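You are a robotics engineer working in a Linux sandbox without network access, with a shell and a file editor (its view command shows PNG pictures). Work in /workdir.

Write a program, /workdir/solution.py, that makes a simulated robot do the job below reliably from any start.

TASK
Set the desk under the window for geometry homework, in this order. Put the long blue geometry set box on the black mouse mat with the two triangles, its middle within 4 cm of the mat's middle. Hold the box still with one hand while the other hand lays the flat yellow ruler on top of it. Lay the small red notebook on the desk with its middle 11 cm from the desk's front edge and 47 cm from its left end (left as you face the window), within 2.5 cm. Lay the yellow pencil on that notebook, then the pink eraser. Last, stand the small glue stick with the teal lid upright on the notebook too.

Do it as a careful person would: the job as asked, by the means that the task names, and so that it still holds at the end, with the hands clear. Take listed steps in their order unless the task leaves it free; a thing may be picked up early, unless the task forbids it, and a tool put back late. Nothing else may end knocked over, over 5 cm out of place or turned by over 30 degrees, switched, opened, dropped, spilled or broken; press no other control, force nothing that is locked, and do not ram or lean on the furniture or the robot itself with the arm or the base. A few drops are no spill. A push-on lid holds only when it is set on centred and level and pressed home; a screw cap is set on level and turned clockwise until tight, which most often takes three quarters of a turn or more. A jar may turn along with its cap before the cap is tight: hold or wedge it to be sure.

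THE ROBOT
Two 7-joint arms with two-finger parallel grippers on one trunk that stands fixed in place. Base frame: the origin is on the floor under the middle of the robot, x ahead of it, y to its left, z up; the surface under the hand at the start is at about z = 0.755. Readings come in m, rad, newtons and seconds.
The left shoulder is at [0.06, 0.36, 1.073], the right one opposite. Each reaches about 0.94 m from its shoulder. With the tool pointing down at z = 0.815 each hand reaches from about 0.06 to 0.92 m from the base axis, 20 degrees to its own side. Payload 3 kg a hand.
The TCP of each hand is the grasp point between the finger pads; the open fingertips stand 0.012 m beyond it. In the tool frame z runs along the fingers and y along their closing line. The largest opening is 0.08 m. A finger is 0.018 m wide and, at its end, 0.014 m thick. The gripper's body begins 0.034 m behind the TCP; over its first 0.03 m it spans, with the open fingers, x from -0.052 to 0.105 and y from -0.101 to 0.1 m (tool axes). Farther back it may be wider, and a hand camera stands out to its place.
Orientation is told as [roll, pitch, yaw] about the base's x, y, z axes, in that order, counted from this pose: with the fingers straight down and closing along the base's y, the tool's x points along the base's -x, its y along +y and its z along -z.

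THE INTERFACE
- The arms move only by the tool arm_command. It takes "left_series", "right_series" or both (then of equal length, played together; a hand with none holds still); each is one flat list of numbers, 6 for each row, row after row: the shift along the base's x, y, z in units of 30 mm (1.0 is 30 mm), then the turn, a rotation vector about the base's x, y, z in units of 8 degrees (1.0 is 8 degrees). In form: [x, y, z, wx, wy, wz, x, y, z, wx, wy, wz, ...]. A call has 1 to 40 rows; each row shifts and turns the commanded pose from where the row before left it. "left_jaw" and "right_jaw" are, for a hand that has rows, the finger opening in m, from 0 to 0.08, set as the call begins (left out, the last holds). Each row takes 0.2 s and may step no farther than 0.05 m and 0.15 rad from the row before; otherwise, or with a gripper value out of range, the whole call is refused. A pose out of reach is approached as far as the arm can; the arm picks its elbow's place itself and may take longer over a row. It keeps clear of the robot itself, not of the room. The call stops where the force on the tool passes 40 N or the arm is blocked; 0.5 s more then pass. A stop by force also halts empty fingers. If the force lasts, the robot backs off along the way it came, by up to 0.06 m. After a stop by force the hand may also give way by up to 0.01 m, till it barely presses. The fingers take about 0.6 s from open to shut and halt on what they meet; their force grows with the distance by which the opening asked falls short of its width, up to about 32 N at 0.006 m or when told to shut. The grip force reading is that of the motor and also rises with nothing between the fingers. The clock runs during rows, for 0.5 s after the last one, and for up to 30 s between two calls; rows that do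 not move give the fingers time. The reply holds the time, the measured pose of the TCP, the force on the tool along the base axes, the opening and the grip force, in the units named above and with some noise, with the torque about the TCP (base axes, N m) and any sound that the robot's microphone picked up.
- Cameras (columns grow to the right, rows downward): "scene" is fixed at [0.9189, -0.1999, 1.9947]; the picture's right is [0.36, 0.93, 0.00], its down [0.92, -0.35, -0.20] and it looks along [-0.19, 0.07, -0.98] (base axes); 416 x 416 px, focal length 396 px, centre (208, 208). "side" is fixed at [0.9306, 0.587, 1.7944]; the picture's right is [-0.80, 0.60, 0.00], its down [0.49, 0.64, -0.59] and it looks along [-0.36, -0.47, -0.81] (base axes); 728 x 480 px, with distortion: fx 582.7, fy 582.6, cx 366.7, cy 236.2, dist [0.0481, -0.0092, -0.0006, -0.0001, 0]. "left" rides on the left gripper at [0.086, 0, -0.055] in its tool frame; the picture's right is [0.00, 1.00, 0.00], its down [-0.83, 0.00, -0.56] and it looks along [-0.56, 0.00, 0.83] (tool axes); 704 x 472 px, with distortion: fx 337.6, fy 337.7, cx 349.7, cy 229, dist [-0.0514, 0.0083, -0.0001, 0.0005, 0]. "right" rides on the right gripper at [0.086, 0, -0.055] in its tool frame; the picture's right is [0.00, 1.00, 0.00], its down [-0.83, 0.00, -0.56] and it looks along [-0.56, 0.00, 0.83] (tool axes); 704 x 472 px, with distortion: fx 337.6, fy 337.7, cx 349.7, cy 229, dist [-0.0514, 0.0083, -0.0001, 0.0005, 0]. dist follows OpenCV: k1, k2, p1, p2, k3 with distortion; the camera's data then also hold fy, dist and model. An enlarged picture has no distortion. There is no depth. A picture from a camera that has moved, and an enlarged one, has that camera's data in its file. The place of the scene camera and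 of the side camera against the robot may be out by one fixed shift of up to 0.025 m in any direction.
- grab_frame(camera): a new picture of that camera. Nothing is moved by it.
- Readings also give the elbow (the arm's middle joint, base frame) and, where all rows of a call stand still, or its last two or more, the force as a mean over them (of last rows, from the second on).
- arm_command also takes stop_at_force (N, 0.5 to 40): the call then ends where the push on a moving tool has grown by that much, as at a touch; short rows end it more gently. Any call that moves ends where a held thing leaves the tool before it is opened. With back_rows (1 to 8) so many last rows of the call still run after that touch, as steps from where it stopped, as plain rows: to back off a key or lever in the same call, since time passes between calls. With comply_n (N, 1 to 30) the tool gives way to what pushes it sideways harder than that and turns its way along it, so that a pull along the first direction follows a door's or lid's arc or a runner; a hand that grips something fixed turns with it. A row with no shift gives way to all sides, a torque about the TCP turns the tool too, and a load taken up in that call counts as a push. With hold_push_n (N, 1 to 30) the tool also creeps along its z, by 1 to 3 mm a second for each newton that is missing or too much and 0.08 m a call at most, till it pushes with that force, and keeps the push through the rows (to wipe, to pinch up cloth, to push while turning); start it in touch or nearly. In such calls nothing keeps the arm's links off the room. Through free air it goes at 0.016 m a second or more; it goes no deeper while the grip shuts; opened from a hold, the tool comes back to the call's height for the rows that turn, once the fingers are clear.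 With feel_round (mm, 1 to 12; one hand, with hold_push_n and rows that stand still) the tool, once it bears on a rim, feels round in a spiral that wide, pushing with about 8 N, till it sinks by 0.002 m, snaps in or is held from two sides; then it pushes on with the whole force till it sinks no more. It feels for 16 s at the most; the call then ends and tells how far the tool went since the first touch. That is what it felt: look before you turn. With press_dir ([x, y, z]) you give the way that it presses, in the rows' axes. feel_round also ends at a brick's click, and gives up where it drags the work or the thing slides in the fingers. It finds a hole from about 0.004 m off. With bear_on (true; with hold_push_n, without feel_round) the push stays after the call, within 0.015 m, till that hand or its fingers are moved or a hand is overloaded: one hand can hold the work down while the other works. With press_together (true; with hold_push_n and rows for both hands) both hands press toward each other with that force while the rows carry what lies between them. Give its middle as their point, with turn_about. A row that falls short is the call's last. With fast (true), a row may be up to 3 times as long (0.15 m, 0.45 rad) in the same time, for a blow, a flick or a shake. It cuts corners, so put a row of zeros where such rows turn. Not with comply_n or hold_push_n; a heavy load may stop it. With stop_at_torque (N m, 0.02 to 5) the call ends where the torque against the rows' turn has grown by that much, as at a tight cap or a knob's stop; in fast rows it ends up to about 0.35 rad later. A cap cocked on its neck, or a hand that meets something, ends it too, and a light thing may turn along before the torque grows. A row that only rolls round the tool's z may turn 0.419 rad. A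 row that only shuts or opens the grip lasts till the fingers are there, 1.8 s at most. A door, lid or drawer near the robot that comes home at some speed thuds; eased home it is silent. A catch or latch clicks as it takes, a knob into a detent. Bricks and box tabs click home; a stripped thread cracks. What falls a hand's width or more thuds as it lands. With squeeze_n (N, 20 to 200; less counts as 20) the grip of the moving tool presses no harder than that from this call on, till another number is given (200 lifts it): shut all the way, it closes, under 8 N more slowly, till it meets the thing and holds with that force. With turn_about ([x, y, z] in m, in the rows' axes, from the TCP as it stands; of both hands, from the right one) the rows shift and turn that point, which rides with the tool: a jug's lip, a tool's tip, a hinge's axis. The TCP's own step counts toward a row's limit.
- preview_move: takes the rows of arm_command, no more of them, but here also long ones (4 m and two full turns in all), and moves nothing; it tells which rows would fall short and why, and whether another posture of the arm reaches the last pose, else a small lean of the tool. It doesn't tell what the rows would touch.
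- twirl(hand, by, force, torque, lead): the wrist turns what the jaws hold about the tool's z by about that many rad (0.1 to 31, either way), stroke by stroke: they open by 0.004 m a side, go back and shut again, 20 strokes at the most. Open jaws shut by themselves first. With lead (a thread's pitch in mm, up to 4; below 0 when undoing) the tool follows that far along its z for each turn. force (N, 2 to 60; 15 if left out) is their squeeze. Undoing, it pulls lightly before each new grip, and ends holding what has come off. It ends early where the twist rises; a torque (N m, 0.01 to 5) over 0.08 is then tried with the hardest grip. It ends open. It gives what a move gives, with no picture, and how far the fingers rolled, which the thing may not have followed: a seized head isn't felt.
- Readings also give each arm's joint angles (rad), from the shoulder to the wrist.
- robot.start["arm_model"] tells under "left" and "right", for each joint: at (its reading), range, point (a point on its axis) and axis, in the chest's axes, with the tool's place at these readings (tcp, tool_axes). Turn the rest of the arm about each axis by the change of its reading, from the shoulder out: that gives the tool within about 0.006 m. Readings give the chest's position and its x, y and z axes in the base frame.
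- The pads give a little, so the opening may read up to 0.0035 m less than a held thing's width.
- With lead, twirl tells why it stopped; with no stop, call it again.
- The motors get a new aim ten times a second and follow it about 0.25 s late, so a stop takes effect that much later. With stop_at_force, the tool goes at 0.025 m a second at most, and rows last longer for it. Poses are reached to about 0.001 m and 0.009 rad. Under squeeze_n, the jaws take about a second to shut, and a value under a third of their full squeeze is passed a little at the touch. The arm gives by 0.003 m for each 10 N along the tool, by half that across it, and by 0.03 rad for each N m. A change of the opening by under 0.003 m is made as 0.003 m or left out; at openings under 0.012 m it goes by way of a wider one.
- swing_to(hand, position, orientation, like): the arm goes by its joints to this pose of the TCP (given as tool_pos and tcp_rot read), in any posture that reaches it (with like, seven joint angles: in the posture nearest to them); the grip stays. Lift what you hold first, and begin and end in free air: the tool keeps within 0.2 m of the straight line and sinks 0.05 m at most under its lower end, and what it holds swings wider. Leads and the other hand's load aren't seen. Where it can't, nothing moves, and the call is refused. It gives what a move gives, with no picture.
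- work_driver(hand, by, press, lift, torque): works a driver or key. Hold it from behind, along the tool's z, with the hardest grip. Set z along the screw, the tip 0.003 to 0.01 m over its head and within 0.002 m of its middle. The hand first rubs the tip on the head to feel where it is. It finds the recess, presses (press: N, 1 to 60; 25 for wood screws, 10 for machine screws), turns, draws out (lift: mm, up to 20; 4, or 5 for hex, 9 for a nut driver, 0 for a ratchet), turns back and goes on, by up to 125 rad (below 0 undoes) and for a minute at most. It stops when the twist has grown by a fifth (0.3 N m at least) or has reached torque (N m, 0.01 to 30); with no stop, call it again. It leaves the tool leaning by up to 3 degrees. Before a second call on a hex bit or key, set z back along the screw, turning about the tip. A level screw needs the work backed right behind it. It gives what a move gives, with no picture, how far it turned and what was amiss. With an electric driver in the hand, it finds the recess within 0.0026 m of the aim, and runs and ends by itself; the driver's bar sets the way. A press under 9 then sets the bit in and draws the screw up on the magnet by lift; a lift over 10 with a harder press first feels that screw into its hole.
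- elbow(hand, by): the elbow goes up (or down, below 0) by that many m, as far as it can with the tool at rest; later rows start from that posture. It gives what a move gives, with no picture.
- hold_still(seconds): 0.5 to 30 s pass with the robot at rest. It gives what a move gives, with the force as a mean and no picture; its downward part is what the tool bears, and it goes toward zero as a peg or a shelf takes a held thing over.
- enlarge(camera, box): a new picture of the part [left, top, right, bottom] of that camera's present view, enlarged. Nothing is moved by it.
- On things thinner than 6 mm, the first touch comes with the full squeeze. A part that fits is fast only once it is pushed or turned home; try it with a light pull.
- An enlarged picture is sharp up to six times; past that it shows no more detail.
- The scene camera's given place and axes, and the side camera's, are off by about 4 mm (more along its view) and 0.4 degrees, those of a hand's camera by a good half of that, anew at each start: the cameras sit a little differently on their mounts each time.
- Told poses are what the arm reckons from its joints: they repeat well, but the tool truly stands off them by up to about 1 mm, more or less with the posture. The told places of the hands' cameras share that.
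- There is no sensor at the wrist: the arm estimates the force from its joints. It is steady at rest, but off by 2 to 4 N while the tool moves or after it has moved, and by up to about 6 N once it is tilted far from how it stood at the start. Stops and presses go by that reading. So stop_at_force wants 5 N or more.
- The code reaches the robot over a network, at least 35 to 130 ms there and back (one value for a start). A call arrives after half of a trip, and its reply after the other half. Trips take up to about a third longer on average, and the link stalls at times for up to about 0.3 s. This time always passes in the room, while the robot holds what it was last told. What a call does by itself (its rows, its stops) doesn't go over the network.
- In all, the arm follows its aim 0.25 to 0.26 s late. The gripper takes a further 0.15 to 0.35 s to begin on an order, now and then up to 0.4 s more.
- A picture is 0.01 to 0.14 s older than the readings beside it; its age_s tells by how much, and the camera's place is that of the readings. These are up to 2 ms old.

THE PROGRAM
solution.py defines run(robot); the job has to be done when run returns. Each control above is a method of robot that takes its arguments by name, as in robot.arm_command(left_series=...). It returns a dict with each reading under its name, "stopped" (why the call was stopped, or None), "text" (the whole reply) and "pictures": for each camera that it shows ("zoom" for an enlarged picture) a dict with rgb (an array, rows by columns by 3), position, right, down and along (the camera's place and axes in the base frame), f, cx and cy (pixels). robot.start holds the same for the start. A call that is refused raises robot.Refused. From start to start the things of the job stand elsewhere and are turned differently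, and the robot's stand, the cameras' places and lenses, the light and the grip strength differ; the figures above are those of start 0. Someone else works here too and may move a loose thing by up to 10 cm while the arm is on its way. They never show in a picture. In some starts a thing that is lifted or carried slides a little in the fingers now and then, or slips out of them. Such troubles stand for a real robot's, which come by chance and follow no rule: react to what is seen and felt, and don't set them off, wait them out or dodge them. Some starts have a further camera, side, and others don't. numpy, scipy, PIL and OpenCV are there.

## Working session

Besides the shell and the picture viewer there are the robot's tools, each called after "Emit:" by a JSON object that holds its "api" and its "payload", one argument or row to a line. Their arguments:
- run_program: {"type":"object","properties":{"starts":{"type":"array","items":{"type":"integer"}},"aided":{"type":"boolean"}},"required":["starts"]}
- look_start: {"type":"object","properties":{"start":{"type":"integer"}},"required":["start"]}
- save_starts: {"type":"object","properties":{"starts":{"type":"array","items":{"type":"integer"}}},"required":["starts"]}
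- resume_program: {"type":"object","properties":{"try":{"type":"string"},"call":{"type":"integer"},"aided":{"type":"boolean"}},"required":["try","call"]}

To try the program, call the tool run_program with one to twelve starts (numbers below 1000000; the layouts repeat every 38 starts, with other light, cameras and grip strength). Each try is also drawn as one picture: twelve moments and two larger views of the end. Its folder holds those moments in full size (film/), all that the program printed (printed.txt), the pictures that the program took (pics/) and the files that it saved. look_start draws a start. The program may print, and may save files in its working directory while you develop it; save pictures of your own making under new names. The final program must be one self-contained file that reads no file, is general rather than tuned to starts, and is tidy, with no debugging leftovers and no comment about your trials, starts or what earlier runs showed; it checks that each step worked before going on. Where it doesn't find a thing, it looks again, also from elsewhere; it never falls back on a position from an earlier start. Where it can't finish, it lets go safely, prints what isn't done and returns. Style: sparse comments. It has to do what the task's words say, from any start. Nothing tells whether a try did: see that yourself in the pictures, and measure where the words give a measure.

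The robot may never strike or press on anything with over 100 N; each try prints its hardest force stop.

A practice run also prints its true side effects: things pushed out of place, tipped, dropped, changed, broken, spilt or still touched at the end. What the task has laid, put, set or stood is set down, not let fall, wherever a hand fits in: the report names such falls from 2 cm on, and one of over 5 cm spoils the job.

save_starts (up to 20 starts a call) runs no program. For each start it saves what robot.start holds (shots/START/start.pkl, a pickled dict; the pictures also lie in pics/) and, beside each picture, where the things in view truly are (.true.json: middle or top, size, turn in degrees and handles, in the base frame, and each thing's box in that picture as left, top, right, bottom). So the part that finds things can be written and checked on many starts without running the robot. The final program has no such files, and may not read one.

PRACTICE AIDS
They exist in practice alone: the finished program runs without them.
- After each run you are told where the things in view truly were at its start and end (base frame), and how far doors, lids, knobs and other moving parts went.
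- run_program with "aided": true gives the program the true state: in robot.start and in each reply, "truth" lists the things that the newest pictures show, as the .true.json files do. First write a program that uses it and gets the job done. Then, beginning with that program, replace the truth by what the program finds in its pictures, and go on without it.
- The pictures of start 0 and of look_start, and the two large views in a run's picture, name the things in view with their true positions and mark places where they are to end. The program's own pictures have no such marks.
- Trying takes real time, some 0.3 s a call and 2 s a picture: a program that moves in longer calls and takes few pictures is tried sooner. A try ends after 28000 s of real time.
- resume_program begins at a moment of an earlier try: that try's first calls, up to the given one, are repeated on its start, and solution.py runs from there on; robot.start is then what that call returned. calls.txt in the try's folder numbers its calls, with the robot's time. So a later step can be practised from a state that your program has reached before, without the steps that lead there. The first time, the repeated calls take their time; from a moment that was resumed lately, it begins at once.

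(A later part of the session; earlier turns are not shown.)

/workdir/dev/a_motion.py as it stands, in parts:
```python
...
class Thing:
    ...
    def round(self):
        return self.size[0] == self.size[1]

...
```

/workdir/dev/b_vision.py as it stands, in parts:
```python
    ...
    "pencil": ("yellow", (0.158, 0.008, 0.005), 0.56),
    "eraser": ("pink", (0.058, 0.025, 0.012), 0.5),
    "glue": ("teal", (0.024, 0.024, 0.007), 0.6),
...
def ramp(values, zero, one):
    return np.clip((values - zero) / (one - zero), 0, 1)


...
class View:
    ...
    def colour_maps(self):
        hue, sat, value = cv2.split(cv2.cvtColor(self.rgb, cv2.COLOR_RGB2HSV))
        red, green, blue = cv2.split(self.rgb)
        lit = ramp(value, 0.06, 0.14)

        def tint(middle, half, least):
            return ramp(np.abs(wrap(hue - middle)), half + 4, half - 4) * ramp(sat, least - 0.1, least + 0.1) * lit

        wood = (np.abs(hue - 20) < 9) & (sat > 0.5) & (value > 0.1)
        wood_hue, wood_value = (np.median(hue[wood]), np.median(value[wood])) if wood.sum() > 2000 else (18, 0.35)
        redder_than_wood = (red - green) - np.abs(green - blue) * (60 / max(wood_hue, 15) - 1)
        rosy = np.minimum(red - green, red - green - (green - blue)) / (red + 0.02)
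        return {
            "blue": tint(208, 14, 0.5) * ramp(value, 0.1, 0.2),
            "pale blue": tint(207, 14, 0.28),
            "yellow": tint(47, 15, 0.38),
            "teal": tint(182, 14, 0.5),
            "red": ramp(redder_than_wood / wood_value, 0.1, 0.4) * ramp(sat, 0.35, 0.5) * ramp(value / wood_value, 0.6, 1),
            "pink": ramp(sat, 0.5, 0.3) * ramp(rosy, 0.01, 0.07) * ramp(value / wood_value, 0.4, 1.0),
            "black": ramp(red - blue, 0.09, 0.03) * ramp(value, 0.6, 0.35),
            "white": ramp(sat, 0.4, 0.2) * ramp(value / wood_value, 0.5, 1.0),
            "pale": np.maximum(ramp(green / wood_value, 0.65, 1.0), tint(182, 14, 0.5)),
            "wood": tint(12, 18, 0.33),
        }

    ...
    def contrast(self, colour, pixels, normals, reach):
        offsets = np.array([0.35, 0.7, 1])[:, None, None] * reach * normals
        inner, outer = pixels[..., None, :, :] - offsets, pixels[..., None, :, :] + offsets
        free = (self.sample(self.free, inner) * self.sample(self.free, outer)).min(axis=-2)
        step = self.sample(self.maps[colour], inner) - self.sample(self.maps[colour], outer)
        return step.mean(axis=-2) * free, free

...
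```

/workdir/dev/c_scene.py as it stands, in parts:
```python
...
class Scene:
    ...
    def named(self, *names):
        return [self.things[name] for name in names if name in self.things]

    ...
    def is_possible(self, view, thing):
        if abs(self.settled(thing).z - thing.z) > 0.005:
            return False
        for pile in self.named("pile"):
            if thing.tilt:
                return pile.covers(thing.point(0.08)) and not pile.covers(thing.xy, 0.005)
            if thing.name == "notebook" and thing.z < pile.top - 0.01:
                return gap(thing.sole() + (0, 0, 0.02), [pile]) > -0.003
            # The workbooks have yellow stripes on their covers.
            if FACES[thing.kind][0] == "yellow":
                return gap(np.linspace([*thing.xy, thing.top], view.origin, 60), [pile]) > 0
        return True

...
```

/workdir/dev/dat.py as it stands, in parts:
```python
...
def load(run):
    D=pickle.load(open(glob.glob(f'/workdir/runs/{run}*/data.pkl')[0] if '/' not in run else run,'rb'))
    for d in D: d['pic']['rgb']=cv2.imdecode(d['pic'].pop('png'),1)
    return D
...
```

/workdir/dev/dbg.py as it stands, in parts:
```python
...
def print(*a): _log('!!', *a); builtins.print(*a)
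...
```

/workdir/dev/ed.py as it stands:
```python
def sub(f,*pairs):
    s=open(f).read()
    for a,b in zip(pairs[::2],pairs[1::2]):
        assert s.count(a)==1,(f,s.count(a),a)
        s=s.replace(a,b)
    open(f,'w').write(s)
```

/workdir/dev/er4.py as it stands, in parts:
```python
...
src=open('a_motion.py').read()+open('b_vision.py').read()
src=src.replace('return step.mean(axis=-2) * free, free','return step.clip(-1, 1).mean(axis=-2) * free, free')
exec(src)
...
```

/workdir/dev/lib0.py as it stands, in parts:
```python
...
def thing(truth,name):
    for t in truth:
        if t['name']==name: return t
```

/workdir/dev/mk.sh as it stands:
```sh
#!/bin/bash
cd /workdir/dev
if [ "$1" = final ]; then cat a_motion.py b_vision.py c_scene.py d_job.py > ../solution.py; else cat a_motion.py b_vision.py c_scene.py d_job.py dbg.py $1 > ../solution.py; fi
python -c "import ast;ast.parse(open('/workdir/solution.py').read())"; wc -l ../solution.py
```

```bash
cd /workdir/dev; python - <<'EOF'
import pickle,numpy as np
O=pickle.load(open('er4.pkl','rb'))
for k in('old','g2'):
    print(k,np.percentile([min(d for d,q,u,x in o['F'])*1e3 for o in O if o['k']==k and o['vis'] and o['F'] and min(d for d,q,u,x in o['F'])<.02],[50,90,98]).round(1))
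print([(o['run'],o['i'],[(round(d,3),round(q,2),round(x,2)) for d,q,u,x in o['F'] if q>.55 or d<.02]) for o in O if o['k']=='g2' and (any(d>.04 and q>.6 and x<.395 for d,q,u,x in o['F']) or (o['vis'] and not any(d<.008 and q>.68 for d,q,u,x in o['F'])))])
from ed import sub
sub('b_vision.py','return step.mean(axis=-2) * free, free','return step.clip(-1, 1).mean(axis=-2) * free, free',
'''        rosy = np.minimum(red - green, red - green - (green - blue)) / (red + 0.02)
''','''        rosy = np.minimum(red - green, red - green - (green - blue)) / (red + 0.02)
        pink = ramp(sat, 0.5, 0.3) * ramp(rosy, 0.01, 0.07) * ramp(value / wood_value, 0.4, 1.0)
''',
'''            "pink": ramp(sat, 0.5, 0.3) * ramp(rosy, 0.01, 0.07) * ramp(value / wood_value, 0.4, 1.0),
''','''            # Reflections on the varnish are pink too, but dimmer than the eraser.
            "pink": pink * (1.2 + 2 * np.log(np.maximum(green / wood_value, 0.9))),
''',
'"eraser": ("pink", (0.058, 0.025, 0.012), 0.5)','"eraser": ("pink", (0.058, 0.025, 0.012), 0.68)')
sub('c_scene.py','''        for pile in self.named("pile"):
            if thing.tilt:''','''        # The window is mirrored in the strip of desk behind the mat.
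        if thing.name == "eraser":
            return thing.xy[0] < self.corner[0] + 0.395
        for pile in self.named("pile"):
            if thing.tilt:''')
EOF
./mk.sh; timeout 500 python ev.py '01[67]*' eraser
```

```text
old [2.6 5.  6.2]
g2 [2.8 5.  6.3]
[('011_start6', 26, [(np.float64(0.005), np.float64(1.0), np.float64(0.13)), (np.float64(0.24), np.float64(0.68), np.float64(0.36))]), ('011_start6', 35, [(np.float64(0.006), np.float64(1.0), np.float64(0.13)), (np.float64(0.24), np.float64(0.68), np.float64(0.36))]), ('012_start8', 102, [(np.float64(0.015), np.float64(0.5), np.float64(0.23))]), ('013_start20', 3, [(np.float64(0.004), np.float64(0.54), np.float64(0.33))]), ('014_start7', 19, [(np.float64(0.368), np.float64(0.57), np.float64(0.25)), (np.float64(0.019), np.float64(0.39), np.float64(0.11)), (np.float64(0.373), np.float64(0.61), np.float64(0.24))]), ('014_start7', 20, [(np.float64(0.395), np.float64(0.56), np.float64(0.25)), (np.float64(0.809), np.float64(0.63), np.float64(0.1))]), ('015_start20', 3, [(np.float64(0.003), np.float64(0.49), np.float64(0.33))]), ('016_start14', 36, [(np.float64(0.005), np.float64(0.99), np.float64(0.14)), (np.float64(0.2), np.float64(0.68), np.float64(0.33))]), ('016_start15', 8, [(np.float64(0.006), np.float64(0.53), np.float64(0.2))]), ('016_start15', 9, [(np.float64(0.005), np.float64(0.42), np.float64(0.2))]), ('016_start16', 5, [(np.float64(0.001), np.float64(1.0), np.float64(0.12)), (np.float64(0.195), np.float64(0.64), np.float64(0.3))]), ('016_start17', 6, [(np.float64(0.432), np.float64(0.61), np.float64(0.41)), (np.float64(0.622), np.float64(0.63), np.float64(0.31))]), ('017_start25', 5, [(np.float64(0.002), np.float64(0.55), np.float64(0.27))])]
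1162 ../solution.py
eraser 290 bad 8 sec 0.14
   other 189 err50/90/max [ 1.7  3.8 37.7] [ 1.6  3.2 42.5] [0.7 2.1 3.9] q [0.39 0.84 0.98] false [0.36 0.49 0.77]
   look 59 err50/90/max [1.2 3.5 4.6] [1.4 2.9 3.4] [0.4 1.2 2.1] q [0.87 0.98 1.  ] false [0.36 0.48 0.62]
   near 42 err50/90/max [2.4 4.1 5.2] [1.6 2.6 7.4] [0.4 0.9 1.5] q [0.63 0.81 0.91] false [0. 0. 0.]
```

```bash
cd /workdir/dev; cat > mg.py <<'EOF'
import re,glob,sys,numpy as np
T={};F={}
for p in sorted(sum([glob.glob(f'/workdir/runs/{a}*/log.txt') for a in sys.argv[1:]],[])):
    tag=''
    for l in open(p):
        m=re.search(r'pic \d+ (\S+)',l)
        if m: tag=m.group(1); pic=l.split()[2]
        m=re.search(r'spot (fallen glue|\w+) \[(.*?)\].*err \[(.*?), (.*?)\] dz (\S+) q \S+ x(\S+)',l)
        if m:
            n=m.group(1); e=np.hypot(float(m.group(3)),float(m.group(4))); x=float(m.group(6))
            if e<20 and tag=='look_'+n: T.setdefault(n,[]).append((x,p.split('/')[-2],pic))
            elif e<20 and n in('case','pile','mat'): T.setdefault(n,[]).append((x,p.split('/')[-2],pic))
            elif e>30: F.setdefault(n,[]).append((x,p.split('/')[-2],pic,tag))
for n in set(T)|set(F): print(n,'\n  true low',sorted(T.get(n,[]))[:4],'\n  false high',sorted(F.get(n,[]))[::-1][:4])
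EOF
python mg.py 016 017
```

```text
notebook 
  true low [(1.03, '016_start16', '32'), (1.17, '016_start13', '33'), (1.2, '017_start22', '33'), (1.2, '017_start26', '38')] 
  false high []
mat 
  true low [(0.91, '017_start18', '36'), (0.94, '017_start18', '38'), (0.98, '017_start28', '9'), (1.01, '017_start18', '35')] 
  false high [(1.08, '016_start8', '27', 'look_pencil'), (0.74, '017_start23', '4', 's1'), (0.74, '016_start14', '20', 'look_pencil'), (0.62, '017_start22', '6', 's1')]
glue 
  true low [(1.52, '016_start8', '48'), (1.55, '017_start24', '39'), (1.56, '016_start13', '36'), (1.56, '017_start24', '45')] 
  false high [(0.74, '017_start27', '23', 'look_notebook'), (0.68, '017_start25', '14', 'look_notebook'), (0.56, '017_start19', '14', 'look_notebook'), (0.54, '017_start22', '16', 'look_notebook')]
pile 
  true low [(0.95, '016_start8', '3'), (0.99, '017_start27', '2'), (1.01, '016_start14', '2'), (1.1, '017_start26', '2')] 
  false high [(0.84, '017_start25', '24', 'look_glue'), (0.8, '016_start14', '28', 'look_glue'), (0.73, '017_start19', '24', 'look_glue'), (0.72, '017_start22', '26', 'look_glue')]
pencil 
  true low [(1.07, '016_start17', '42'), (1.1, '016_start17', '29'), (1.1, '017_start28', '20'), (1.1, '017_start28', '33')] 
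  false high [(1.1, '016_start15', '2', 's1'), (0.94, '017_start18', '5', 'look_box'), (0.87, '016_start8', '3', 's1'), (0.86, '017_start24', '4', 's1')]
ruler 
  true low [(1.13, '017_start28', '13'), (1.14, '016_start8', '21'), (1.21, '016_start8', '44'), (1.24, '017_start28', '31')] 
  false high [(1.17, '016_start14', '4', 's1'), (0.86, '017_start27', '2', 's1'), (0.86, '016_start14', '2', 's1'), (0.85, '017_start25', '2', 's1')]
eraser 
  true low [(1.32, '016_start13', '21'), (1.46, '016_start15', '27'), (1.51, '016_start15', '37'), (1.55, '017_start18', '23')] 
  false high [(1.19, '017_start21', '23', 'look_pencil'), (1.08, '016_start17', '6', 'look_box'), (1.05, '016_start16', '3', 's1'), (0.98, '016_start17', '7', 'look_box')]
case 
  true low [(0.68, '016_start8', '23'), (0.69, '017_start24', '24'), (0.75, '017_start22', '16'), (0.81, '017_start21', '20')] 
  false high [(1.44, '016_start14', '4', 's1'), (1.43, '016_start16', '5', 's1'), (1.38, '017_start22', '5', 's1'), (1.37, '017_start23', '3', 's1')]
box 
  true low [(0.51, '016_start13', '30'), (0.52, '017_start19', '29'), (1.21, '017_start21', '37'), (1.41, '016_start15', '33')] 
  false high [(0.83, '017_start19', '3', 's1'), (0.67, '017_start27', '10', 'look_box'), (0.65, '017_start25', '15', 'look_notebook'), (0.63, '017_start18', '35', 'look_notebook')]
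```

Emit:
{"api": "run_program", "payload": {
  "starts": [29,30,31,32,33,34,35,36,37,1,3,4],
  "aided": true
}}

```text
start 29: the program ran to its end; ended at 327 s after 130 calls; force stops 0; side effects: none; picture: runs/018_start29/film.png
truly, at the start (base frame, m): geometry set box middle [0.637, -0.505, 0.797], turned 83.0 degrees; mouse mat middle [0.77, -0.12, 0.756], turned -90.0 degrees; ruler middle [0.572, 0.015, 0.756], turned -11.0 degrees; notebook middle [0.61, 0.318, 0.81], turned 1.0 degrees; window desk top [0.79, -0.1, 0.755], turned -90.0 degrees; pencil middle [0.62, -0.17, 0.758], turned -90.0 degrees; big pink eraser middle [0.787, -0.373, 0.764], turned 41.0 degrees; glue stick middle [0.71, 0.08, 0.78], turned -90.0 degrees; workbook middle [0.649, 0.313, 0.798], turned -83.0 degrees; earphone case middle [0.72, 0.315, 0.828], turned -85.0 degrees; workbook middle [0.647, 0.317, 0.789], turned -84.0 degrees; workbook middle [0.652, 0.312, 0.781], turned -90.0 degrees; workbook middle [0.65, 0.316, 0.774], turned -86.0 degrees; workbook middle [0.653, 0.315, 0.767], turned -86.0 degrees; workbook middle [0.652, 0.313, 0.759], turned -83.0 degrees; glue stick lid middle [0.71, 0.08, 0.812], turned -90.0 degrees
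truly, at the end (base frame, m): geometry set box middle [0.77, -0.118, 0.8], turned 91.0 degrees; mouse mat middle [0.77, -0.12, 0.756], turned -90.0 degrees; ruler middle [0.768, -0.151, 0.844], turned -90.0 degrees; notebook middle [0.594, 0.02, 0.762], turned 0.0 degrees; window desk top [0.79, -0.1, 0.755], turned -90.0 degrees; pencil middle [0.569, 0.013, 0.772], turned -90.0 degrees; big pink eraser middle [0.614, -0.007, 0.777], turned 90.0 degrees; glue stick middle [0.605, 0.054, 0.794], turned -105.0 degrees; pen middle [0.55, -0.56, 0.759], turned -90.0 degrees; workbook middle [0.649, 0.312, 0.798], turned -83.0 degrees; workbook middle [0.647, 0.317, 0.789], turned -84.0 degrees; workbook middle [0.652, 0.312, 0.781], turned -90.0 degrees; workbook middle [0.65, 0.316, 0.774], turned -86.0 degrees; workbook middle [0.653, 0.315, 0.767], turned -86.0 degrees; workbook middle [0.652, 0.313, 0.759], turned -83.0 degrees
truly, parts that move: desk lamp head turns from 0 (shut) to 50 (open) degrees: 0.1 at the start, 0.1 to 0.1 on the way, 0.1 at the end; monitor power key slides from 0 (shut) to 2 (open) mm: -0 at the start, -0 to -0 on the way, -0 at the end; grey laptop lid turns from 0 (shut) to 110 (open) degrees: -0 at the start, -0 to -0 on the way, -0 at the end; desk lamp key slides from 0 (shut) to 2 (open) mm: -0 at the start, -0 to -0 on the way, -0 at the end; hand fan rotor turns from 0 (shut) to 360 (open) degrees: -0 at the start, -0 to -0 on the way, -0 at the end
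The desk is set.

start 30: the program ran to its end; ended at 354 s after 145 calls; force stops 0; side effects: none; picture: runs/018_start30/film.png
truly, at the start (base frame, m): geometry set box middle [0.654, -0.47, 0.797], turned 164.0 degrees; mouse mat middle [0.72, -0.02, 0.756], turned -90.0 degrees; ruler middle [0.505, -0.085, 0.756], turned -72.0 degrees; notebook middle [0.56, 0.418, 0.81], turned 1.0 degrees; window desk top [0.74, 0.0, 0.755], turned -90.0 degrees; pencil middle [0.643, -0.298, 0.758], turned 175.0 degrees; big pink eraser middle [0.737, -0.236, 0.764], turned 42.0 degrees; glue stick middle [0.66, 0.18, 0.78], turned -90.0 degrees; glue stick lid middle [0.66, 0.18, 0.812], turned -90.0 degrees; earphone case middle [0.67, 0.415, 0.828], turned -85.0 degrees; workbook middle [0.599, 0.413, 0.798], turned -83.0 degrees; workbook middle [0.597, 0.417, 0.789], turned -84.0 degrees; workbook middle [0.602, 0.412, 0.781], turned -90.0 degrees; workbook middle [0.6, 0.416, 0.774], turned -86.0 degrees; workbook middle [0.603, 0.415, 0.767], turned -86.0 degrees; workbook middle [0.602, 0.413, 0.759], turned -83.0 degrees
truly, at the end (base frame, m): geometry set box middle [0.719, -0.023, 0.8], turned 91.0 degrees; mouse mat middle [0.72, -0.02, 0.756], turned -90.0 degrees; ruler middle [0.717, -0.05, 0.844], turned -90.0 degrees; notebook middle [0.545, 0.117, 0.762], turned 1.0 degrees; window desk top [0.74, 0.0, 0.755], turned -90.0 degrees; pencil middle [0.518, 0.112, 0.772], turned -89.0 degrees; big pink eraser middle [0.567, 0.087, 0.777], turned 91.0 degrees; glue stick middle [0.555, 0.152, 0.794], turned -104.0 degrees; pen middle [0.5, -0.46, 0.759], turned -90.0 degrees; workbook middle [0.599, 0.412, 0.798],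 turned -83.0 degrees; workbook middle [0.597, 0.417, 0.789], turned -84.0 degrees; workbook middle [0.602, 0.412, 0.781], turned -90.0 degrees; workbook middle [0.6, 0.416, 0.774], turned -86.0 degrees; workbook middle [0.603, 0.415, 0.767], turned -86.0 degrees; workbook middle [0.602, 0.413, 0.759], turned -83.0 degrees; earphone case middle [0.67, 0.415, 0.828], turned -85.0 degrees
truly, parts that move: desk lamp head turns from 0 (shut) to 50 (open) degrees: 0.1 at the start, 0.1 to 0.1 on the way, 0.1 at the end; monitor power key slides from 0 (shut) to 2 (open) mm: -0 at the start, -0 to -0 on the way, -0 at the end; grey laptop lid turns from 0 (shut) to 110 (open) degrees: -0 at the start, -0 to -0 on the way, -0 at the end; desk lamp key slides from 0 (shut) to 2 (open) mm: -0 at the start, -0 to -0 on the way, -0 at the end; hand fan rotor turns from 0 (shut) to 360 (open) degrees: -0 at the start, -0 to -0 on the way, -0 at the end
Trying again: the eraser slipped out.
The desk is set.

start 31: the program ran to its end; ended at 326 s after 131 calls; force stops 0; side effects: none; picture: runs/018_start31/film.png
truly, at the start (base frame, m): geometry set box middle [0.646, -0.272, 0.797], turned -12.0 degrees; mouse mat middle [0.77, -0.07, 0.756], turned -90.0 degrees; ruler middle [0.554, -0.056, 0.756], turned -81.0 degrees; notebook middle [0.61, 0.368, 0.81], turned 1.0 degrees; window desk top [0.79, -0.05, 0.755], turned -90.0 degrees; pencil middle [0.63, -0.117, 0.758], turned -75.0 degrees; big pink eraser middle [0.669, -0.508, 0.764], turned 145.0 degrees; glue stick middle [0.71, 0.13, 0.78], turned -90.0 degrees; workbook middle [0.649, 0.363, 0.798], turned -83.0 degrees; earphone case middle [0.72, 0.365, 0.828], turned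 -85.0 degrees; workbook middle [0.647, 0.367, 0.789], turned -84.0 degrees; workbook middle [0.652, 0.362, 0.781], turned -90.0 degrees; workbook middle [0.65, 0.366, 0.774], turned -86.0 degrees; workbook middle [0.653, 0.365, 0.767], turned -86.0 degrees; glue stick lid middle [0.71, 0.13, 0.812], turned -90.0 degrees; workbook middle [0.652, 0.363, 0.759], turned -83.0 degrees
truly, at the end (base frame, m): geometry set box middle [0.776, -0.067, 0.8], turned -90.0 degrees; mouse mat middle [0.77, -0.07, 0.756], turned -90.0 degrees; ruler middle [0.774, -0.094, 0.844], turned -91.0 degrees; notebook middle [0.593, 0.071, 0.762], turned 0.0 degrees; window desk top [0.79, -0.05, 0.755], turned -90.0 degrees; pencil middle [0.569, 0.065, 0.772], turned -89.0 degrees; big pink eraser middle [0.624, 0.043, 0.777], turned 91.0 degrees; glue stick middle [0.606, 0.109, 0.794], turned -94.0 degrees; pen middle [0.55, -0.51, 0.759], turned -90.0 degrees; workbook middle [0.649, 0.362, 0.798], turned -83.0 degrees; workbook middle [0.647, 0.367, 0.789], turned -84.0 degrees; workbook middle [0.652, 0.362, 0.781], turned -90.0 degrees; workbook middle [0.65, 0.366, 0.774], turned -86.0 degrees; workbook middle [0.653, 0.365, 0.767], turned -86.0 degrees; workbook middle [0.652, 0.363, 0.759], turned -83.0 degrees; earphone case middle [0.72, 0.365, 0.828], turned -85.0 degrees
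truly, parts that move: desk lamp head turns from 0 (shut) to 50 (open) degrees: 0.1 at the start, 0.1 to 0.1 on the way, 0.1 at the end; monitor power key slides from 0 (shut) to 2 (open) mm: -0 at the start, -0 to -0 on the way, -0 at the end; grey laptop lid turns from 0 (shut) to 110 (open) degrees: -0 at the start, -0 to -0 on the way, -0 at the end; desk lamp key slides from 0 (shut) to 2 (open) mm: -0 at the start, -0 to -0 on the way, -0 at the end; hand fan rotor turns from 0 (shut) to 360 (open) degrees: -0 at the start, -0 to -0 on the way, -0 at the end
The desk is set.

start 32: the program ran to its end; ended at 321 s after 130 calls; force stops 0; side effects: none; picture: runs/018_start32/film.png
truly, at the start (base frame, m): geometry set box middle [0.667, -0.53, 0.797], turned 88.0 degrees; mouse mat middle [0.77, -0.07, 0.756], turned -90.0 degrees; ruler middle [0.555, -0.074, 0.756], turned -86.0 degrees; notebook middle [0.61, 0.368, 0.81], turned 1.0 degrees; window desk top [0.79, -0.05, 0.755], turned -90.0 degrees; pencil middle [0.573, -0.247, 0.758], turned -26.0 degrees; big pink eraser middle [0.636, -0.364, 0.764], turned 152.0 degrees; glue stick middle [0.71, 0.13, 0.78], turned -90.0 degrees; glue stick lid middle [0.71, 0.13, 0.812], turned -90.0 degrees; earphone case middle [0.72, 0.365, 0.828], turned -85.0 degrees; workbook middle [0.649, 0.363, 0.798], turned -83.0 degrees; workbook middle [0.647, 0.367, 0.789], turned -84.0 degrees; workbook middle [0.652, 0.363, 0.781], turned -90.0 degrees; workbook middle [0.65, 0.367, 0.774], turned -86.0 degrees; workbook middle [0.653, 0.365, 0.767], turned -86.0 degrees; workbook middle [0.652, 0.364, 0.759], turned -83.0 degrees
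truly, at the end (base frame, m): geometry set box middle [0.778, -0.069, 0.8], turned 90.0 degrees; mouse mat middle [0.77, -0.07, 0.756], turned -90.0 degrees; ruler middle [0.778, -0.095, 0.844], turned -91.0 degrees; notebook middle [0.593, 0.07, 0.762], turned 0.0 degrees; window desk top [0.79, -0.05, 0.755], turned -90.0 degrees; pencil middle [0.571, 0.062, 0.772], turned -89.0 degrees; big pink eraser middle [0.627, 0.039, 0.777], turned 91.0 degrees; glue stick middle [0.609, 0.112, 0.794], turned -96.0 degrees; pen middle [0.55, -0.51, 0.759], turned -90.0 degrees; workbook middle [0.649, 0.362, 0.798], turned -83.0 degrees; workbook middle [0.647, 0.367, 0.789], turned -84.0 degrees; workbook middle [0.652, 0.362, 0.781], turned -90.0 degrees; workbook middle [0.65, 0.366, 0.774], turned -86.0 degrees; workbook middle [0.653, 0.365, 0.767], turned -86.0 degrees; workbook middle [0.652, 0.363, 0.759], turned -83.0 degrees; earphone case middle [0.72, 0.365, 0.828], turned -85.0 degrees
truly, parts that move: desk lamp head turns from 0 (shut) to 50 (open) degrees: 0.1 at the start, 0.1 to 0.1 on the way, 0.1 at the end; monitor power key slides from 0 (shut) to 2 (open) mm: -0 at the start, -0 to -0 on the way, -0 at the end; grey laptop lid turns from 0 (shut) to 110 (open) degrees: -0 at the start, -0 to -0 on the way, -0 at the end; desk lamp key slides from 0 (shut) to 2 (open) mm: -0 at the start, -0 to -0 on the way, -0 at the end; hand fan rotor turns from 0 (shut) to 360 (open) degrees: -0 at the start, -0 to -0 on the way, -0 at the end
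The desk is set.

start 33: the program ran to its end; ended at 371 s after 135 calls; force stops 0; side effects: none; picture: runs/018_start33/film.png
truly, at the start (base frame, m): geometry set box middle [0.661, -0.308, 0.797], turned -6.0 degrees; mouse mat middle [0.82, -0.07, 0.756], turned -90.0 degrees; ruler middle [0.598, 0.106, 0.756], turned 172.0 degrees; notebook middle [0.66, 0.368, 0.81], turned 1.0 degrees; window desk top [0.84, -0.05, 0.755], turned -90.0 degrees; pencil middle [0.651, -0.17, 0.758], turned 88.0 degrees; big pink eraser middle [0.695, -0.539, 0.764], turned 159.0 degrees; glue stick middle [0.76, 0.13, 0.78], turned -90.0 degrees; glue stick lid middle [0.76, 0.13, 0.812], turned -90.0 degrees; workbook middle [0.699, 0.363, 0.798], turned -83.0 degrees; workbook middle [0.697, 0.367, 0.789], turned -84.0 degrees; workbook middle [0.702, 0.362, 0.781], turned -90.0 degrees; workbook middle [0.7, 0.366, 0.774], turned -86.0 degrees; earphone case middle [0.77, 0.365, 0.828], turned -85.0 degrees; workbook middle [0.703, 0.365, 0.767], turned -86.0 degrees; workbook middle [0.702, 0.363, 0.759], turned -83.0 degrees
truly, at the end (base frame, m): geometry set box middle [0.794, -0.074, 0.8], turned 96.0 degrees; mouse mat middle [0.82, -0.07, 0.756], turned -90.0 degrees; ruler middle [0.798, -0.097, 0.844], turned -85.0 degrees; notebook middle [0.645, 0.069, 0.762], turned 1.0 degrees; window desk top [0.84, -0.05, 0.755], turned -90.0 degrees; pencil middle [0.62, 0.075, 0.772], turned 91.0 degrees; big pink eraser middle [0.667, 0.089, 0.777], turned 91.0 degrees; glue stick middle [0.676, 0.026, 0.794], turned -53.0 degrees; pen middle [0.6, -0.51, 0.759], turned -90.0 degrees; workbook middle [0.699, 0.362, 0.798],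 turned -83.0 degrees; workbook middle [0.697, 0.367, 0.789], turned -84.0 degrees
truly, parts that move: desk lamp head turns from 0 (shut) to 50 (open) degrees: 0.1 at the start, 0.1 to 0.1 on the way, 0.1 at the end; monitor power key slides from 0 (shut) to 2 (open) mm: -0 at the start, -0 to -0 on the way, -0 at the end; grey laptop lid turns from 0 (shut) to 110 (open) degrees: -0 at the start, -0 to -0 on the way, -0 at the end; desk lamp key slides from 0 (shut) to 2 (open) mm: -0 at the start, -0 to -0 on the way, -0 at the end; hand fan rotor turns from 0 (shut) to 360 (open) degrees: -0 at the start, -0 to -0 on the way, -0 at the end
The desk is set.

start 34: the program ran to its end; ended at 324 s after 130 calls; force stops 0; side effects: none; picture: runs/018_start34/film.png
truly, at the start (base frame, m): geometry set box middle [0.688, -0.269, 0.797], turned 1.0 degrees; mouse mat middle [0.77, -0.07, 0.756], turned -90.0 degrees; ruler middle [0.509, -0.175, 0.756], turned 80.0 degrees; notebook middle [0.61, 0.368, 0.81], turned 1.0 degrees; window desk top [0.79, -0.05, 0.755], turned -90.0 degrees; pencil middle [0.608, -0.112, 0.758], turned -83.0 degrees; big pink eraser middle [0.724, -0.374, 0.764], turned -131.0 degrees; glue stick middle [0.71, 0.13, 0.78], turned -90.0 degrees; earphone case middle [0.72, 0.365, 0.828], turned -85.0 degrees; workbook middle [0.649, 0.363, 0.798], turned -83.0 degrees; workbook middle [0.647, 0.367, 0.789], turned -84.0 degrees; workbook middle [0.652, 0.362, 0.781], turned -90.0 degrees; workbook middle [0.65, 0.366, 0.774], turned -86.0 degrees; workbook middle [0.653, 0.365, 0.767], turned -86.0 degrees; workbook middle [0.652, 0.363, 0.759], turned -83.0 degrees; glue stick lid middle [0.71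, 0.13, 0.812], turned -90.0 degrees
truly, at the end (base frame, m): geometry set box middle [0.771, -0.07, 0.8], turned 90.0 degrees; mouse mat middle [0.77, -0.07, 0.756], turned -90.0 degrees; ruler middle [0.77, -0.094, 0.844], turned 89.0 degrees; notebook middle [0.593, 0.071, 0.762], turned 0.0 degrees; window desk top [0.79, -0.05, 0.755], turned -90.0 degrees; pencil middle [0.569, 0.064, 0.772], turned -90.0 degrees; big pink eraser middle [0.623, 0.041, 0.777], turned -90.0 degrees; glue stick middle [0.608, 0.108, 0.794], turned -94.0 degrees; pen middle [0.55, -0.51, 0.759], turned -90.0 degrees; workbook middle [0.649, 0.362, 0.798], turned -83.0 degrees; workbook middle [0.647, 0.367, 0.789], turned -84.0 degrees; workbook middle [0.652, 0.362, 0.781], turned -90.0 degrees; workbook middle [0.65, 0.366, 0.774], turned -86.0 degrees; workbook middle [0.653, 0.365, 0.767], turned -86.0 degrees; workbook middle [0.652, 0.363, 0.759], turned -83.0 degrees; earphone case middle [0.72, 0.365, 0.828], turned -85.0 degrees
truly, parts that move: desk lamp head turns from 0 (shut) to 50 (open) degrees: 0.1 at the start, 0.1 to 0.1 on the way, 0.1 at the end; monitor power key slides from 0 (shut) to 2 (open) mm: -0 at the start, -0 to -0 on the way, -0 at the end; grey laptop lid turns from 0 (shut) to 110 (open) degrees: -0 at the start, -0 to -0 on the way, -0 at the end; desk lamp key slides from 0 (shut) to 2 (open) mm: -0 at the start, -0 to -0 on the way, -0 at the end; hand fan rotor turns from 0 (shut) to 360 (open) degrees: -0 at the start, -0 to -0 on the way, -0 at the end
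The desk is set.

start 35: the program ran to its end; ended at 325 s after 131 calls; force stops 0; side effects: none; picture: runs/018_start35/film.png
truly, at the start (base frame, m): geometry set box middle [0.685, -0.539, 0.797], turned -81.0 degrees; mouse mat middle [0.77, -0.07, 0.756], turned -90.0 degrees; ruler middle [0.555, 0.023, 0.756], turned -179.0 degrees; notebook middle [0.61, 0.368, 0.81], turned 1.0 degrees; window desk top [0.79, -0.05, 0.755], turned -90.0 degrees; pencil middle [0.62, -0.12, 0.758], turned -90.0 degrees; big pink eraser middle [0.56, -0.408, 0.764], turned -1.0 degrees; glue stick middle [0.71, 0.13, 0.78], turned -90.0 degrees; glue stick lid middle [0.71, 0.13, 0.812], turned -90.0 degrees; workbook middle [0.649, 0.363, 0.798], turned -83.0 degrees; earphone case middle [0.72, 0.365, 0.828], turned -85.0 degrees; workbook middle [0.647, 0.367, 0.789], turned -84.0 degrees; workbook middle [0.652, 0.363, 0.781], turned -90.0 degrees; workbook middle [0.65, 0.367, 0.774], turned -86.0 degrees; workbook middle [0.653, 0.365, 0.767], turned -86.0 degrees; workbook middle [0.652, 0.364, 0.759], turned -83.0 degrees
truly, at the end (base frame, m): geometry set box middle [0.768, -0.07, 0.8], turned -90.0 degrees; mouse mat middle [0.77, -0.07, 0.756], turned -90.0 degrees; ruler middle [0.768, -0.091, 0.844], turned -90.0 degrees; notebook middle [0.59, 0.069, 0.762], turned 0.0 degrees; window desk top [0.79, -0.05, 0.755], turned -90.0 degrees; pencil middle [0.563, 0.062, 0.772], turned -89.0 degrees; big pink eraser middle [0.611, 0.04, 0.777], turned 91.0 degrees; glue stick middle [0.602, 0.106, 0.794], turned -105.0 degrees; pen middle [0.55, -0.51, 0.759], turned -90.0 degrees; workbook middle [0.649, 0.362, 0.798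], turned -83.0 degrees; workbook middle [0.647, 0.367, 0.789], turned -84.0 degrees; workbook middle [0.652, 0.362, 0.781], turned -90.0 degrees; workbook middle [0.65, 0.366, 0.774], turned -86.0 degrees; workbook middle [0.653, 0.365, 0.767], turned -86.0 degrees; workbook middle [0.652, 0.363, 0.759], turned -83.0 degrees; earphone case middle [0.72, 0.364, 0.828], turned -85.0 degrees
truly, parts that move: desk lamp head turns from 0 (shut) to 50 (open) degrees: 0.1 at the start, 0.1 to 0.1 on the way, 0.1 at the end; monitor power key slides from 0 (shut) to 2 (open) mm: -0 at the start, -0 to -0 on the way, -0 at the end; grey laptop lid turns from 0 (shut) to 110 (open) degrees: -0 at the start, -0 to -0 on the way, -0 at the end; desk lamp key slides from 0 (shut) to 2 (open) mm: -0 at the start, -0 to -0 on the way, -0 at the end; hand fan rotor turns from 0 (shut) to 360 (open) degrees: -0 at the start, -0 to -0 on the way, -0 at the end
The desk is set.

start 36: the program ran to its end; ended at 350 s after 145 calls; force stops 0; side effects: none; picture: runs/018_start36/film.png
truly, at the start (base frame, m): geometry set box middle [0.653, -0.342, 0.797], turned -110.0 degrees; mouse mat middle [0.794, -0.036, 0.756], turned 82.0 degrees; ruler middle [0.577, 0.069, 0.756], turned -166.0 degrees; notebook middle [0.61, 0.368, 0.81], turned 1.0 degrees; window desk top [0.79, -0.05, 0.755], turned -90.0 degrees; pencil middle [0.62, -0.12, 0.758], turned -90.0 degrees; big pink eraser middle [0.777, -0.527, 0.764], turned -71.0 degrees; glue stick middle [0.71, 0.13, 0.78], turned -90.0 degrees; glue stick lid middle [0.71, 0.13, 0.812], turned -90.0 degrees; workbook middle [0.649, 0.363, 0.798], turned -83.0 degrees; earphone case middle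 [0.72, 0.365, 0.828], turned -85.0 degrees; workbook middle [0.647, 0.367, 0.789], turned -84.0 degrees; workbook middle [0.652, 0.363, 0.781], turned -90.0 degrees; pen middle [0.55, -0.51, 0.759], turned -90.0 degrees; workbook middle [0.65, 0.367, 0.774], turned -86.0 degrees; workbook middle [0.653, 0.365, 0.767], turned -86.0 degrees
truly, at the end (base frame, m): geometry set box middle [0.783, -0.035, 0.8], turned -89.0 degrees; mouse mat middle [0.794, -0.036, 0.756], turned 82.0 degrees; ruler middle [0.785, -0.062, 0.844], turned -89.0 degrees; notebook middle [0.594, 0.065, 0.762], turned 0.0 degrees; window desk top [0.79, -0.05, 0.755], turned -90.0 degrees; pencil middle [0.571, 0.06, 0.772], turned -90.0 degrees; big pink eraser middle [0.626, 0.036, 0.777], turned -90.0 degrees; glue stick middle [0.61, 0.107, 0.794], turned -94.0 degrees; pen middle [0.55, -0.51, 0.759], turned -90.0 degrees; workbook middle [0.649, 0.362, 0.798], turned -83.0 degrees; workbook middle [0.647, 0.367, 0.789], turned -84.0 degrees; workbook middle [0.652, 0.362, 0.781], turned -90.0 degrees; workbook middle [0.65, 0.366, 0.774], turned -86.0 degrees; workbook middle [0.653, 0.365, 0.767], turned -86.0 degrees; workbook middle [0.652, 0.364, 0.759], turned -83.0 degrees; earphone case middle [0.72, 0.365, 0.828], turned -85.0 degrees
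truly, parts that move: desk lamp head turns from 0 (shut) to 50 (open) degrees: 0.1 at the start, 0.1 to 0.1 on the way, 0.1 at the end; monitor power key slides from 0 (shut) to 2 (open) mm: -0 at the start, -0 to -0 on the way, -0 at the end; grey laptop lid turns from 0 (shut) to 110 (open) degrees: -0 at the start, -0 to -0 on the way, -0 at the end; desk lamp key slides from 0 (shut) to 2 (open) mm: -0 at the start, -0 to -0 on the way, -0 at the end; hand fan rotor turns from 0 (shut) to 360 (open) degrees: -0 at the start, -0 to -0 on the way, -0 at the end
Trying again: the ruler may have moved.
The desk is set.

start 37: the program ran to its end; ended at 420 s after 167 calls; force stops 0; side effects: none; picture: runs/018_start37/film.png
truly, at the start (base frame, m): geometry set box middle [0.716, -0.304, 0.797], turned -4.0 degrees; mouse mat middle [0.77, -0.12, 0.756], turned -90.0 degrees; ruler middle [0.595, -0.101, 0.756], turned 101.0 degrees; notebook middle [0.61, 0.318, 0.81], turned 1.0 degrees; window desk top [0.79, -0.1, 0.755], turned -90.0 degrees; pencil middle [0.569, -0.289, 0.758], turned 91.0 degrees; big pink eraser middle [0.719, -0.595, 0.764], turned -25.0 degrees; glue stick middle [0.71, 0.08, 0.78], turned -90.0 degrees; earphone case middle [0.72, 0.315, 0.828], turned -85.0 degrees; workbook middle [0.649, 0.313, 0.798], turned -83.0 degrees; workbook middle [0.647, 0.317, 0.789], turned -84.0 degrees; workbook middle [0.652, 0.312, 0.781], turned -90.0 degrees; workbook middle [0.65, 0.316, 0.774], turned -86.0 degrees; workbook middle [0.653, 0.315, 0.767], turned -86.0 degrees; glue stick lid middle [0.71, 0.08, 0.812], turned -90.0 degrees; workbook middle [0.652, 0.313, 0.759], turned -83.0 degrees
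truly, at the end (base frame, m): geometry set box middle [0.774, -0.121, 0.8], turned 95.0 degrees; mouse mat middle [0.77, -0.12, 0.756], turned -90.0 degrees; ruler middle [0.776, -0.147, 0.844], turned 94.0 degrees; notebook middle [0.595, 0.018, 0.762], turned 1.0 degrees; window desk top [0.79, -0.1, 0.755], turned -90.0 degrees; pencil middle [0.569, 0.028, 0.772], turned 91.0 degrees; big pink eraser middle [0.619, -0.014, 0.777], turned -89.0 degrees; glue stick middle [0.608, 0.054, 0.794], turned -105.0 degrees; pen middle [0.55, -0.56, 0.759], turned -90.0 degrees; workbook middle [0.649, 0.312, 0.798], turned -83.0 degrees; workbook middle [0.647, 0.317, 0.789], turned -84.0 degrees; workbook middle [0.652, 0.312, 0.781], turned -90.0 degrees; workbook middle [0.65, 0.316, 0.774], turned -86.0 degrees; workbook middle [0.653, 0.315, 0.767], turned -86.0 degrees; workbook middle [0.652, 0.313, 0.759], turned -83.0 degrees
truly, parts that move: desk lamp head turns from 0 (shut) to 50 (open) degrees: 0.1 at the start, 0.1 to 0.1 on the way, 0.1 at the end; monitor power key slides from 0 (shut) to 2 (open) mm: -0 at the start, -0 to -0 on the way, -0 at the end; grey laptop lid turns from 0 (shut) to 110 (open) degrees: -0 at the start, -0 to -0 on the way, -0 at the end; desk lamp key slides from 0 (shut) to 2 (open) mm: -0 at the start, -0 to -0 on the way, -0 at the end; hand fan rotor turns from 0 (shut) to 360 (open) degrees: -0 at the start, -0 to -0 on the way, -0 at the end
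Trying again: the box slipped out.
Trying again: the ruler slipped out.
Trying again: the ruler slipped out.
The desk is set.

start 1: the program ran to its end; ended at 314 s after 130 calls; force stops 0; side effects: none; picture: runs/018_start1/film.png
truly, at the start (base frame, m): geometry set box middle [0.648, -0.458, 0.797], turned 111.0 degrees; mouse mat middle [0.734, -0.091, 0.756], turned 98.0 degrees; ruler middle [0.514, -0.067, 0.756], turned -93.0 degrees; notebook middle [0.56, 0.368, 0.81], turned 1.0 degrees; window desk top [0.74, -0.05, 0.755], turned -90.0 degrees; pencil middle [0.557, -0.156, 0.758], turned 89.0 degrees; big pink eraser middle [0.495, -0.241, 0.764], turned 41.0 degrees; glue stick middle [0.66, 0.13, 0.78], turned -90.0 degrees; glue stick lid middle [0.66, 0.13, 0.812], turned -90.0 degrees; earphone case middle [0.67, 0.365, 0.828], turned -85.0 degrees; workbook middle [0.599, 0.363, 0.798], turned -83.0 degrees; workbook middle [0.597, 0.367, 0.789], turned -84.0 degrees; workbook middle [0.602, 0.362, 0.781], turned -90.0 degrees; workbook middle [0.6, 0.366, 0.774], turned -86.0 degrees; pen middle [0.5, -0.51, 0.759], turned -90.0 degrees; workbook middle [0.603, 0.365, 0.767], turned -86.0 degrees
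truly, at the end (base frame, m): geometry set box middle [0.734, -0.095, 0.8], turned 90.0 degrees; mouse mat middle [0.734, -0.091, 0.756], turned 98.0 degrees; ruler middle [0.732, -0.119, 0.844], turned -92.0 degrees; notebook middle [0.545, 0.068, 0.762], turned 0.0 degrees; window desk top [0.74, -0.05, 0.755], turned -90.0 degrees; pencil middle [0.516, 0.072, 0.772], turned 91.0 degrees; big pink eraser middle [0.565, 0.037, 0.777], turned 91.0 degrees; glue stick middle [0.554, 0.101, 0.794], turned -101.0 degrees; pen middle [0.5, -0.51, 0.759], turned -90.0 degrees; workbook middle [0.599, 0.362, 0.798], turned -83.0 degrees; workbook middle [0.597, 0.367, 0.789], turned -84.0 degrees; workbook middle [0.602, 0.362, 0.781], turned -90.0 degrees; workbook middle [0.6, 0.366, 0.774], turned -86.0 degrees; workbook middle [0.603, 0.365, 0.767], turned -86.0 degrees; workbook middle [0.602, 0.363, 0.759], turned -83.0 degrees; earphone case middle [0.67, 0.364, 0.828], turned -85.0 degrees
truly, parts that move: desk lamp head turns from 0 (shut) to 50 (open) degrees: 0.1 at the start, 0.1 to 0.1 on the way, 0.1 at the end; monitor power key slides from 0 (shut) to 2 (open) mm: -0 at the start, -0 to -0 on the way, -0 at the end; grey laptop lid turns from 0 (shut) to 110 (open) degrees: -0 at the start, -0 to -0 on the way, -0 at the end; desk lamp key slides from 0 (shut) to 2 (open) mm: -0 at the start, -0 to -0 on the way, -0 at the end; hand fan rotor turns from 0 (shut) to 360 (open) degrees: -0 at the start, -0 to -0 on the way, -0 at the end
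The desk is set.

start 3: the program ran to its end; ended at 330 s after 139 calls; force stops 0; side effects: none; picture: runs/018_start3/film.png
truly, at the start (base frame, m): geometry set box middle [0.768, -0.343, 0.797], turned -84.0 degrees; mouse mat middle [0.77, -0.02, 0.756], turned -90.0 degrees; ruler middle [0.526, 0.048, 0.756], turned 89.0 degrees; notebook middle [0.61, 0.418, 0.81], turned 1.0 degrees; window desk top [0.79, 0.0, 0.755], turned -90.0 degrees; pencil middle [0.556, -0.136, 0.758], turned -60.0 degrees; big pink eraser middle [0.617, -0.375, 0.764], turned 21.0 degrees; glue stick middle [0.71, 0.18, 0.78], turned -90.0 degrees; glue stick lid middle [0.71, 0.18, 0.812], turned -90.0 degrees; earphone case middle [0.72, 0.415, 0.828], turned -85.0 degrees; workbook middle [0.649, 0.413, 0.798], turned -83.0 degrees; workbook middle [0.647, 0.417, 0.789], turned -84.0 degrees; workbook middle [0.652, 0.412, 0.781], turned -90.0 degrees; workbook middle [0.65, 0.416, 0.774], turned -86.0 degrees; workbook middle [0.653, 0.415, 0.767], turned -86.0 degrees; workbook middle [0.652, 0.413, 0.759], turned -83.0 degrees
truly, at the end (base frame, m): geometry set box middle [0.771, -0.013, 0.8], turned -90.0 degrees; mouse mat middle [0.77, -0.02, 0.756], turned -90.0 degrees; ruler middle [0.77, -0.04, 0.844], turned 89.0 degrees; notebook middle [0.595, 0.121, 0.762], turned 0.0 degrees; window desk top [0.79, 0.0, 0.755], turned -90.0 degrees; pencil middle [0.567, 0.118, 0.772], turned -89.0 degrees; big pink eraser middle [0.621, 0.097, 0.777], turned 91.0 degrees; glue stick middle [0.604, 0.159, 0.794], turned -92.0 degrees; pen middle [0.55, -0.46, 0.759], turned -90.0 degrees; workbook middle [0.649, 0.412, 0.798], turned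 -83.0 degrees; workbook middle [0.647, 0.417, 0.789], turned -84.0 degrees; workbook middle [0.652, 0.412, 0.781], turned -90.0 degrees; workbook middle [0.65, 0.416, 0.774], turned -86.0 degrees; workbook middle [0.653, 0.415, 0.767], turned -86.0 degrees; workbook middle [0.652, 0.413, 0.759], turned -83.0 degrees; earphone case middle [0.72, 0.415, 0.828], turned -85.0 degrees
truly, parts that move: desk lamp head turns from 0 (shut) to 50 (open) degrees: 0.1 at the start, 0.1 to 0.1 on the way, 0.1 at the end; monitor power key slides from 0 (shut) to 2 (open) mm: -0 at the start, -0 to -0 on the way, -0 at the end; grey laptop lid turns from 0 (shut) to 110 (open) degrees: -0 at the start, -0 to -0 on the way, -0 at the end; desk lamp key slides from 0 (shut) to 2 (open) mm: -0 at the start, -0 to -0 on the way, -0 at the end; hand fan rotor turns from 0 (shut) to 360 (open) degrees: -0 at the start, -0 to -0 on the way, -0 at the end
Trying again: the eraser may have moved.
The desk is set.

start 4: the program ran to its end; ended at 362 s after 149 calls; force stops 0; side effects: none; picture: runs/018_start4/film.png
truly, at the start (base frame, m): geometry set box middle [0.74, -0.32, 0.797], turned 76.0 degrees; mouse mat middle [0.77, -0.07, 0.756], turned -90.0 degrees; ruler middle [0.579, -0.093, 0.756], turned 95.0 degrees; notebook middle [0.61, 0.368, 0.81], turned 1.0 degrees; window desk top [0.79, -0.05, 0.755], turned -90.0 degrees; pencil middle [0.524, -0.119, 0.758], turned -87.0 degrees; big pink eraser middle [0.615, -0.323, 0.764], turned -66.0 degrees; glue stick middle [0.71, 0.13, 0.78], turned -90.0 degrees; earphone case middle [0.72, 0.365, 0.828], turned -85.0 degrees; workbook middle [0.649, 0.363, 0.798], turned -83.0 degrees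; workbook middle [0.647, 0.367, 0.789], turned -84.0 degrees; workbook middle [0.652, 0.362, 0.781], turned -90.0 degrees; glue stick lid middle [0.71, 0.13, 0.812], turned -90.0 degrees; workbook middle [0.65, 0.366, 0.774], turned -86.0 degrees; workbook middle [0.653, 0.365, 0.767], turned -86.0 degrees; workbook middle [0.652, 0.363, 0.759], turned -83.0 degrees
truly, at the end (base frame, m): geometry set box middle [0.77, -0.069, 0.8], turned 90.0 degrees; mouse mat middle [0.77, -0.07, 0.756], turned -90.0 degrees; ruler middle [0.77, -0.095, 0.844], turned 90.0 degrees; notebook middle [0.593, 0.065, 0.762], turned 0.0 degrees; window desk top [0.79, -0.05, 0.755], turned -90.0 degrees; pencil middle [0.566, 0.058, 0.772], turned -90.0 degrees; big pink eraser middle [0.62, 0.035, 0.777], turned -90.0 degrees; glue stick middle [0.604, 0.102, 0.794], turned -105.0 degrees; pen middle [0.55, -0.51, 0.759], turned -90.0 degrees; workbook middle [0.649, 0.362, 0.798], turned -83.0 degrees; workbook middle [0.647, 0.367, 0.789], turned -84.0 degrees; workbook middle [0.652, 0.362, 0.781], turned -90.0 degrees; workbook middle [0.65, 0.366, 0.774], turned -86.0 degrees; workbook middle [0.653, 0.365, 0.767], turned -86.0 degrees; workbook middle [0.652, 0.363, 0.759], turned -83.0 degrees; earphone case middle [0.72, 0.365, 0.828], turned -85.0 degrees
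truly, parts that move: desk lamp head turns from 0 (shut) to 50 (open) degrees: 0.1 at the start, 0.1 to 0.1 on the way, 0.1 at the end; monitor power key slides from 0 (shut) to 2 (open) mm: -0 at the start, -0 to -0 on the way, -0 at the end; grey laptop lid turns from 0 (shut) to 110 (open) degrees: -0 at the start, -0 to -0 on the way, -0 at the end; desk lamp key slides from 0 (shut) to 2 (open) mm: -0 at the start, -0 to -0 on the way, -0 at the end; hand fan rotor turns from 0 (shut) to 360 (open) degrees: -0 at the start, -0 to -0 on the way, -0 at the end
Trying again: the box may have moved.
The desk is set.
```

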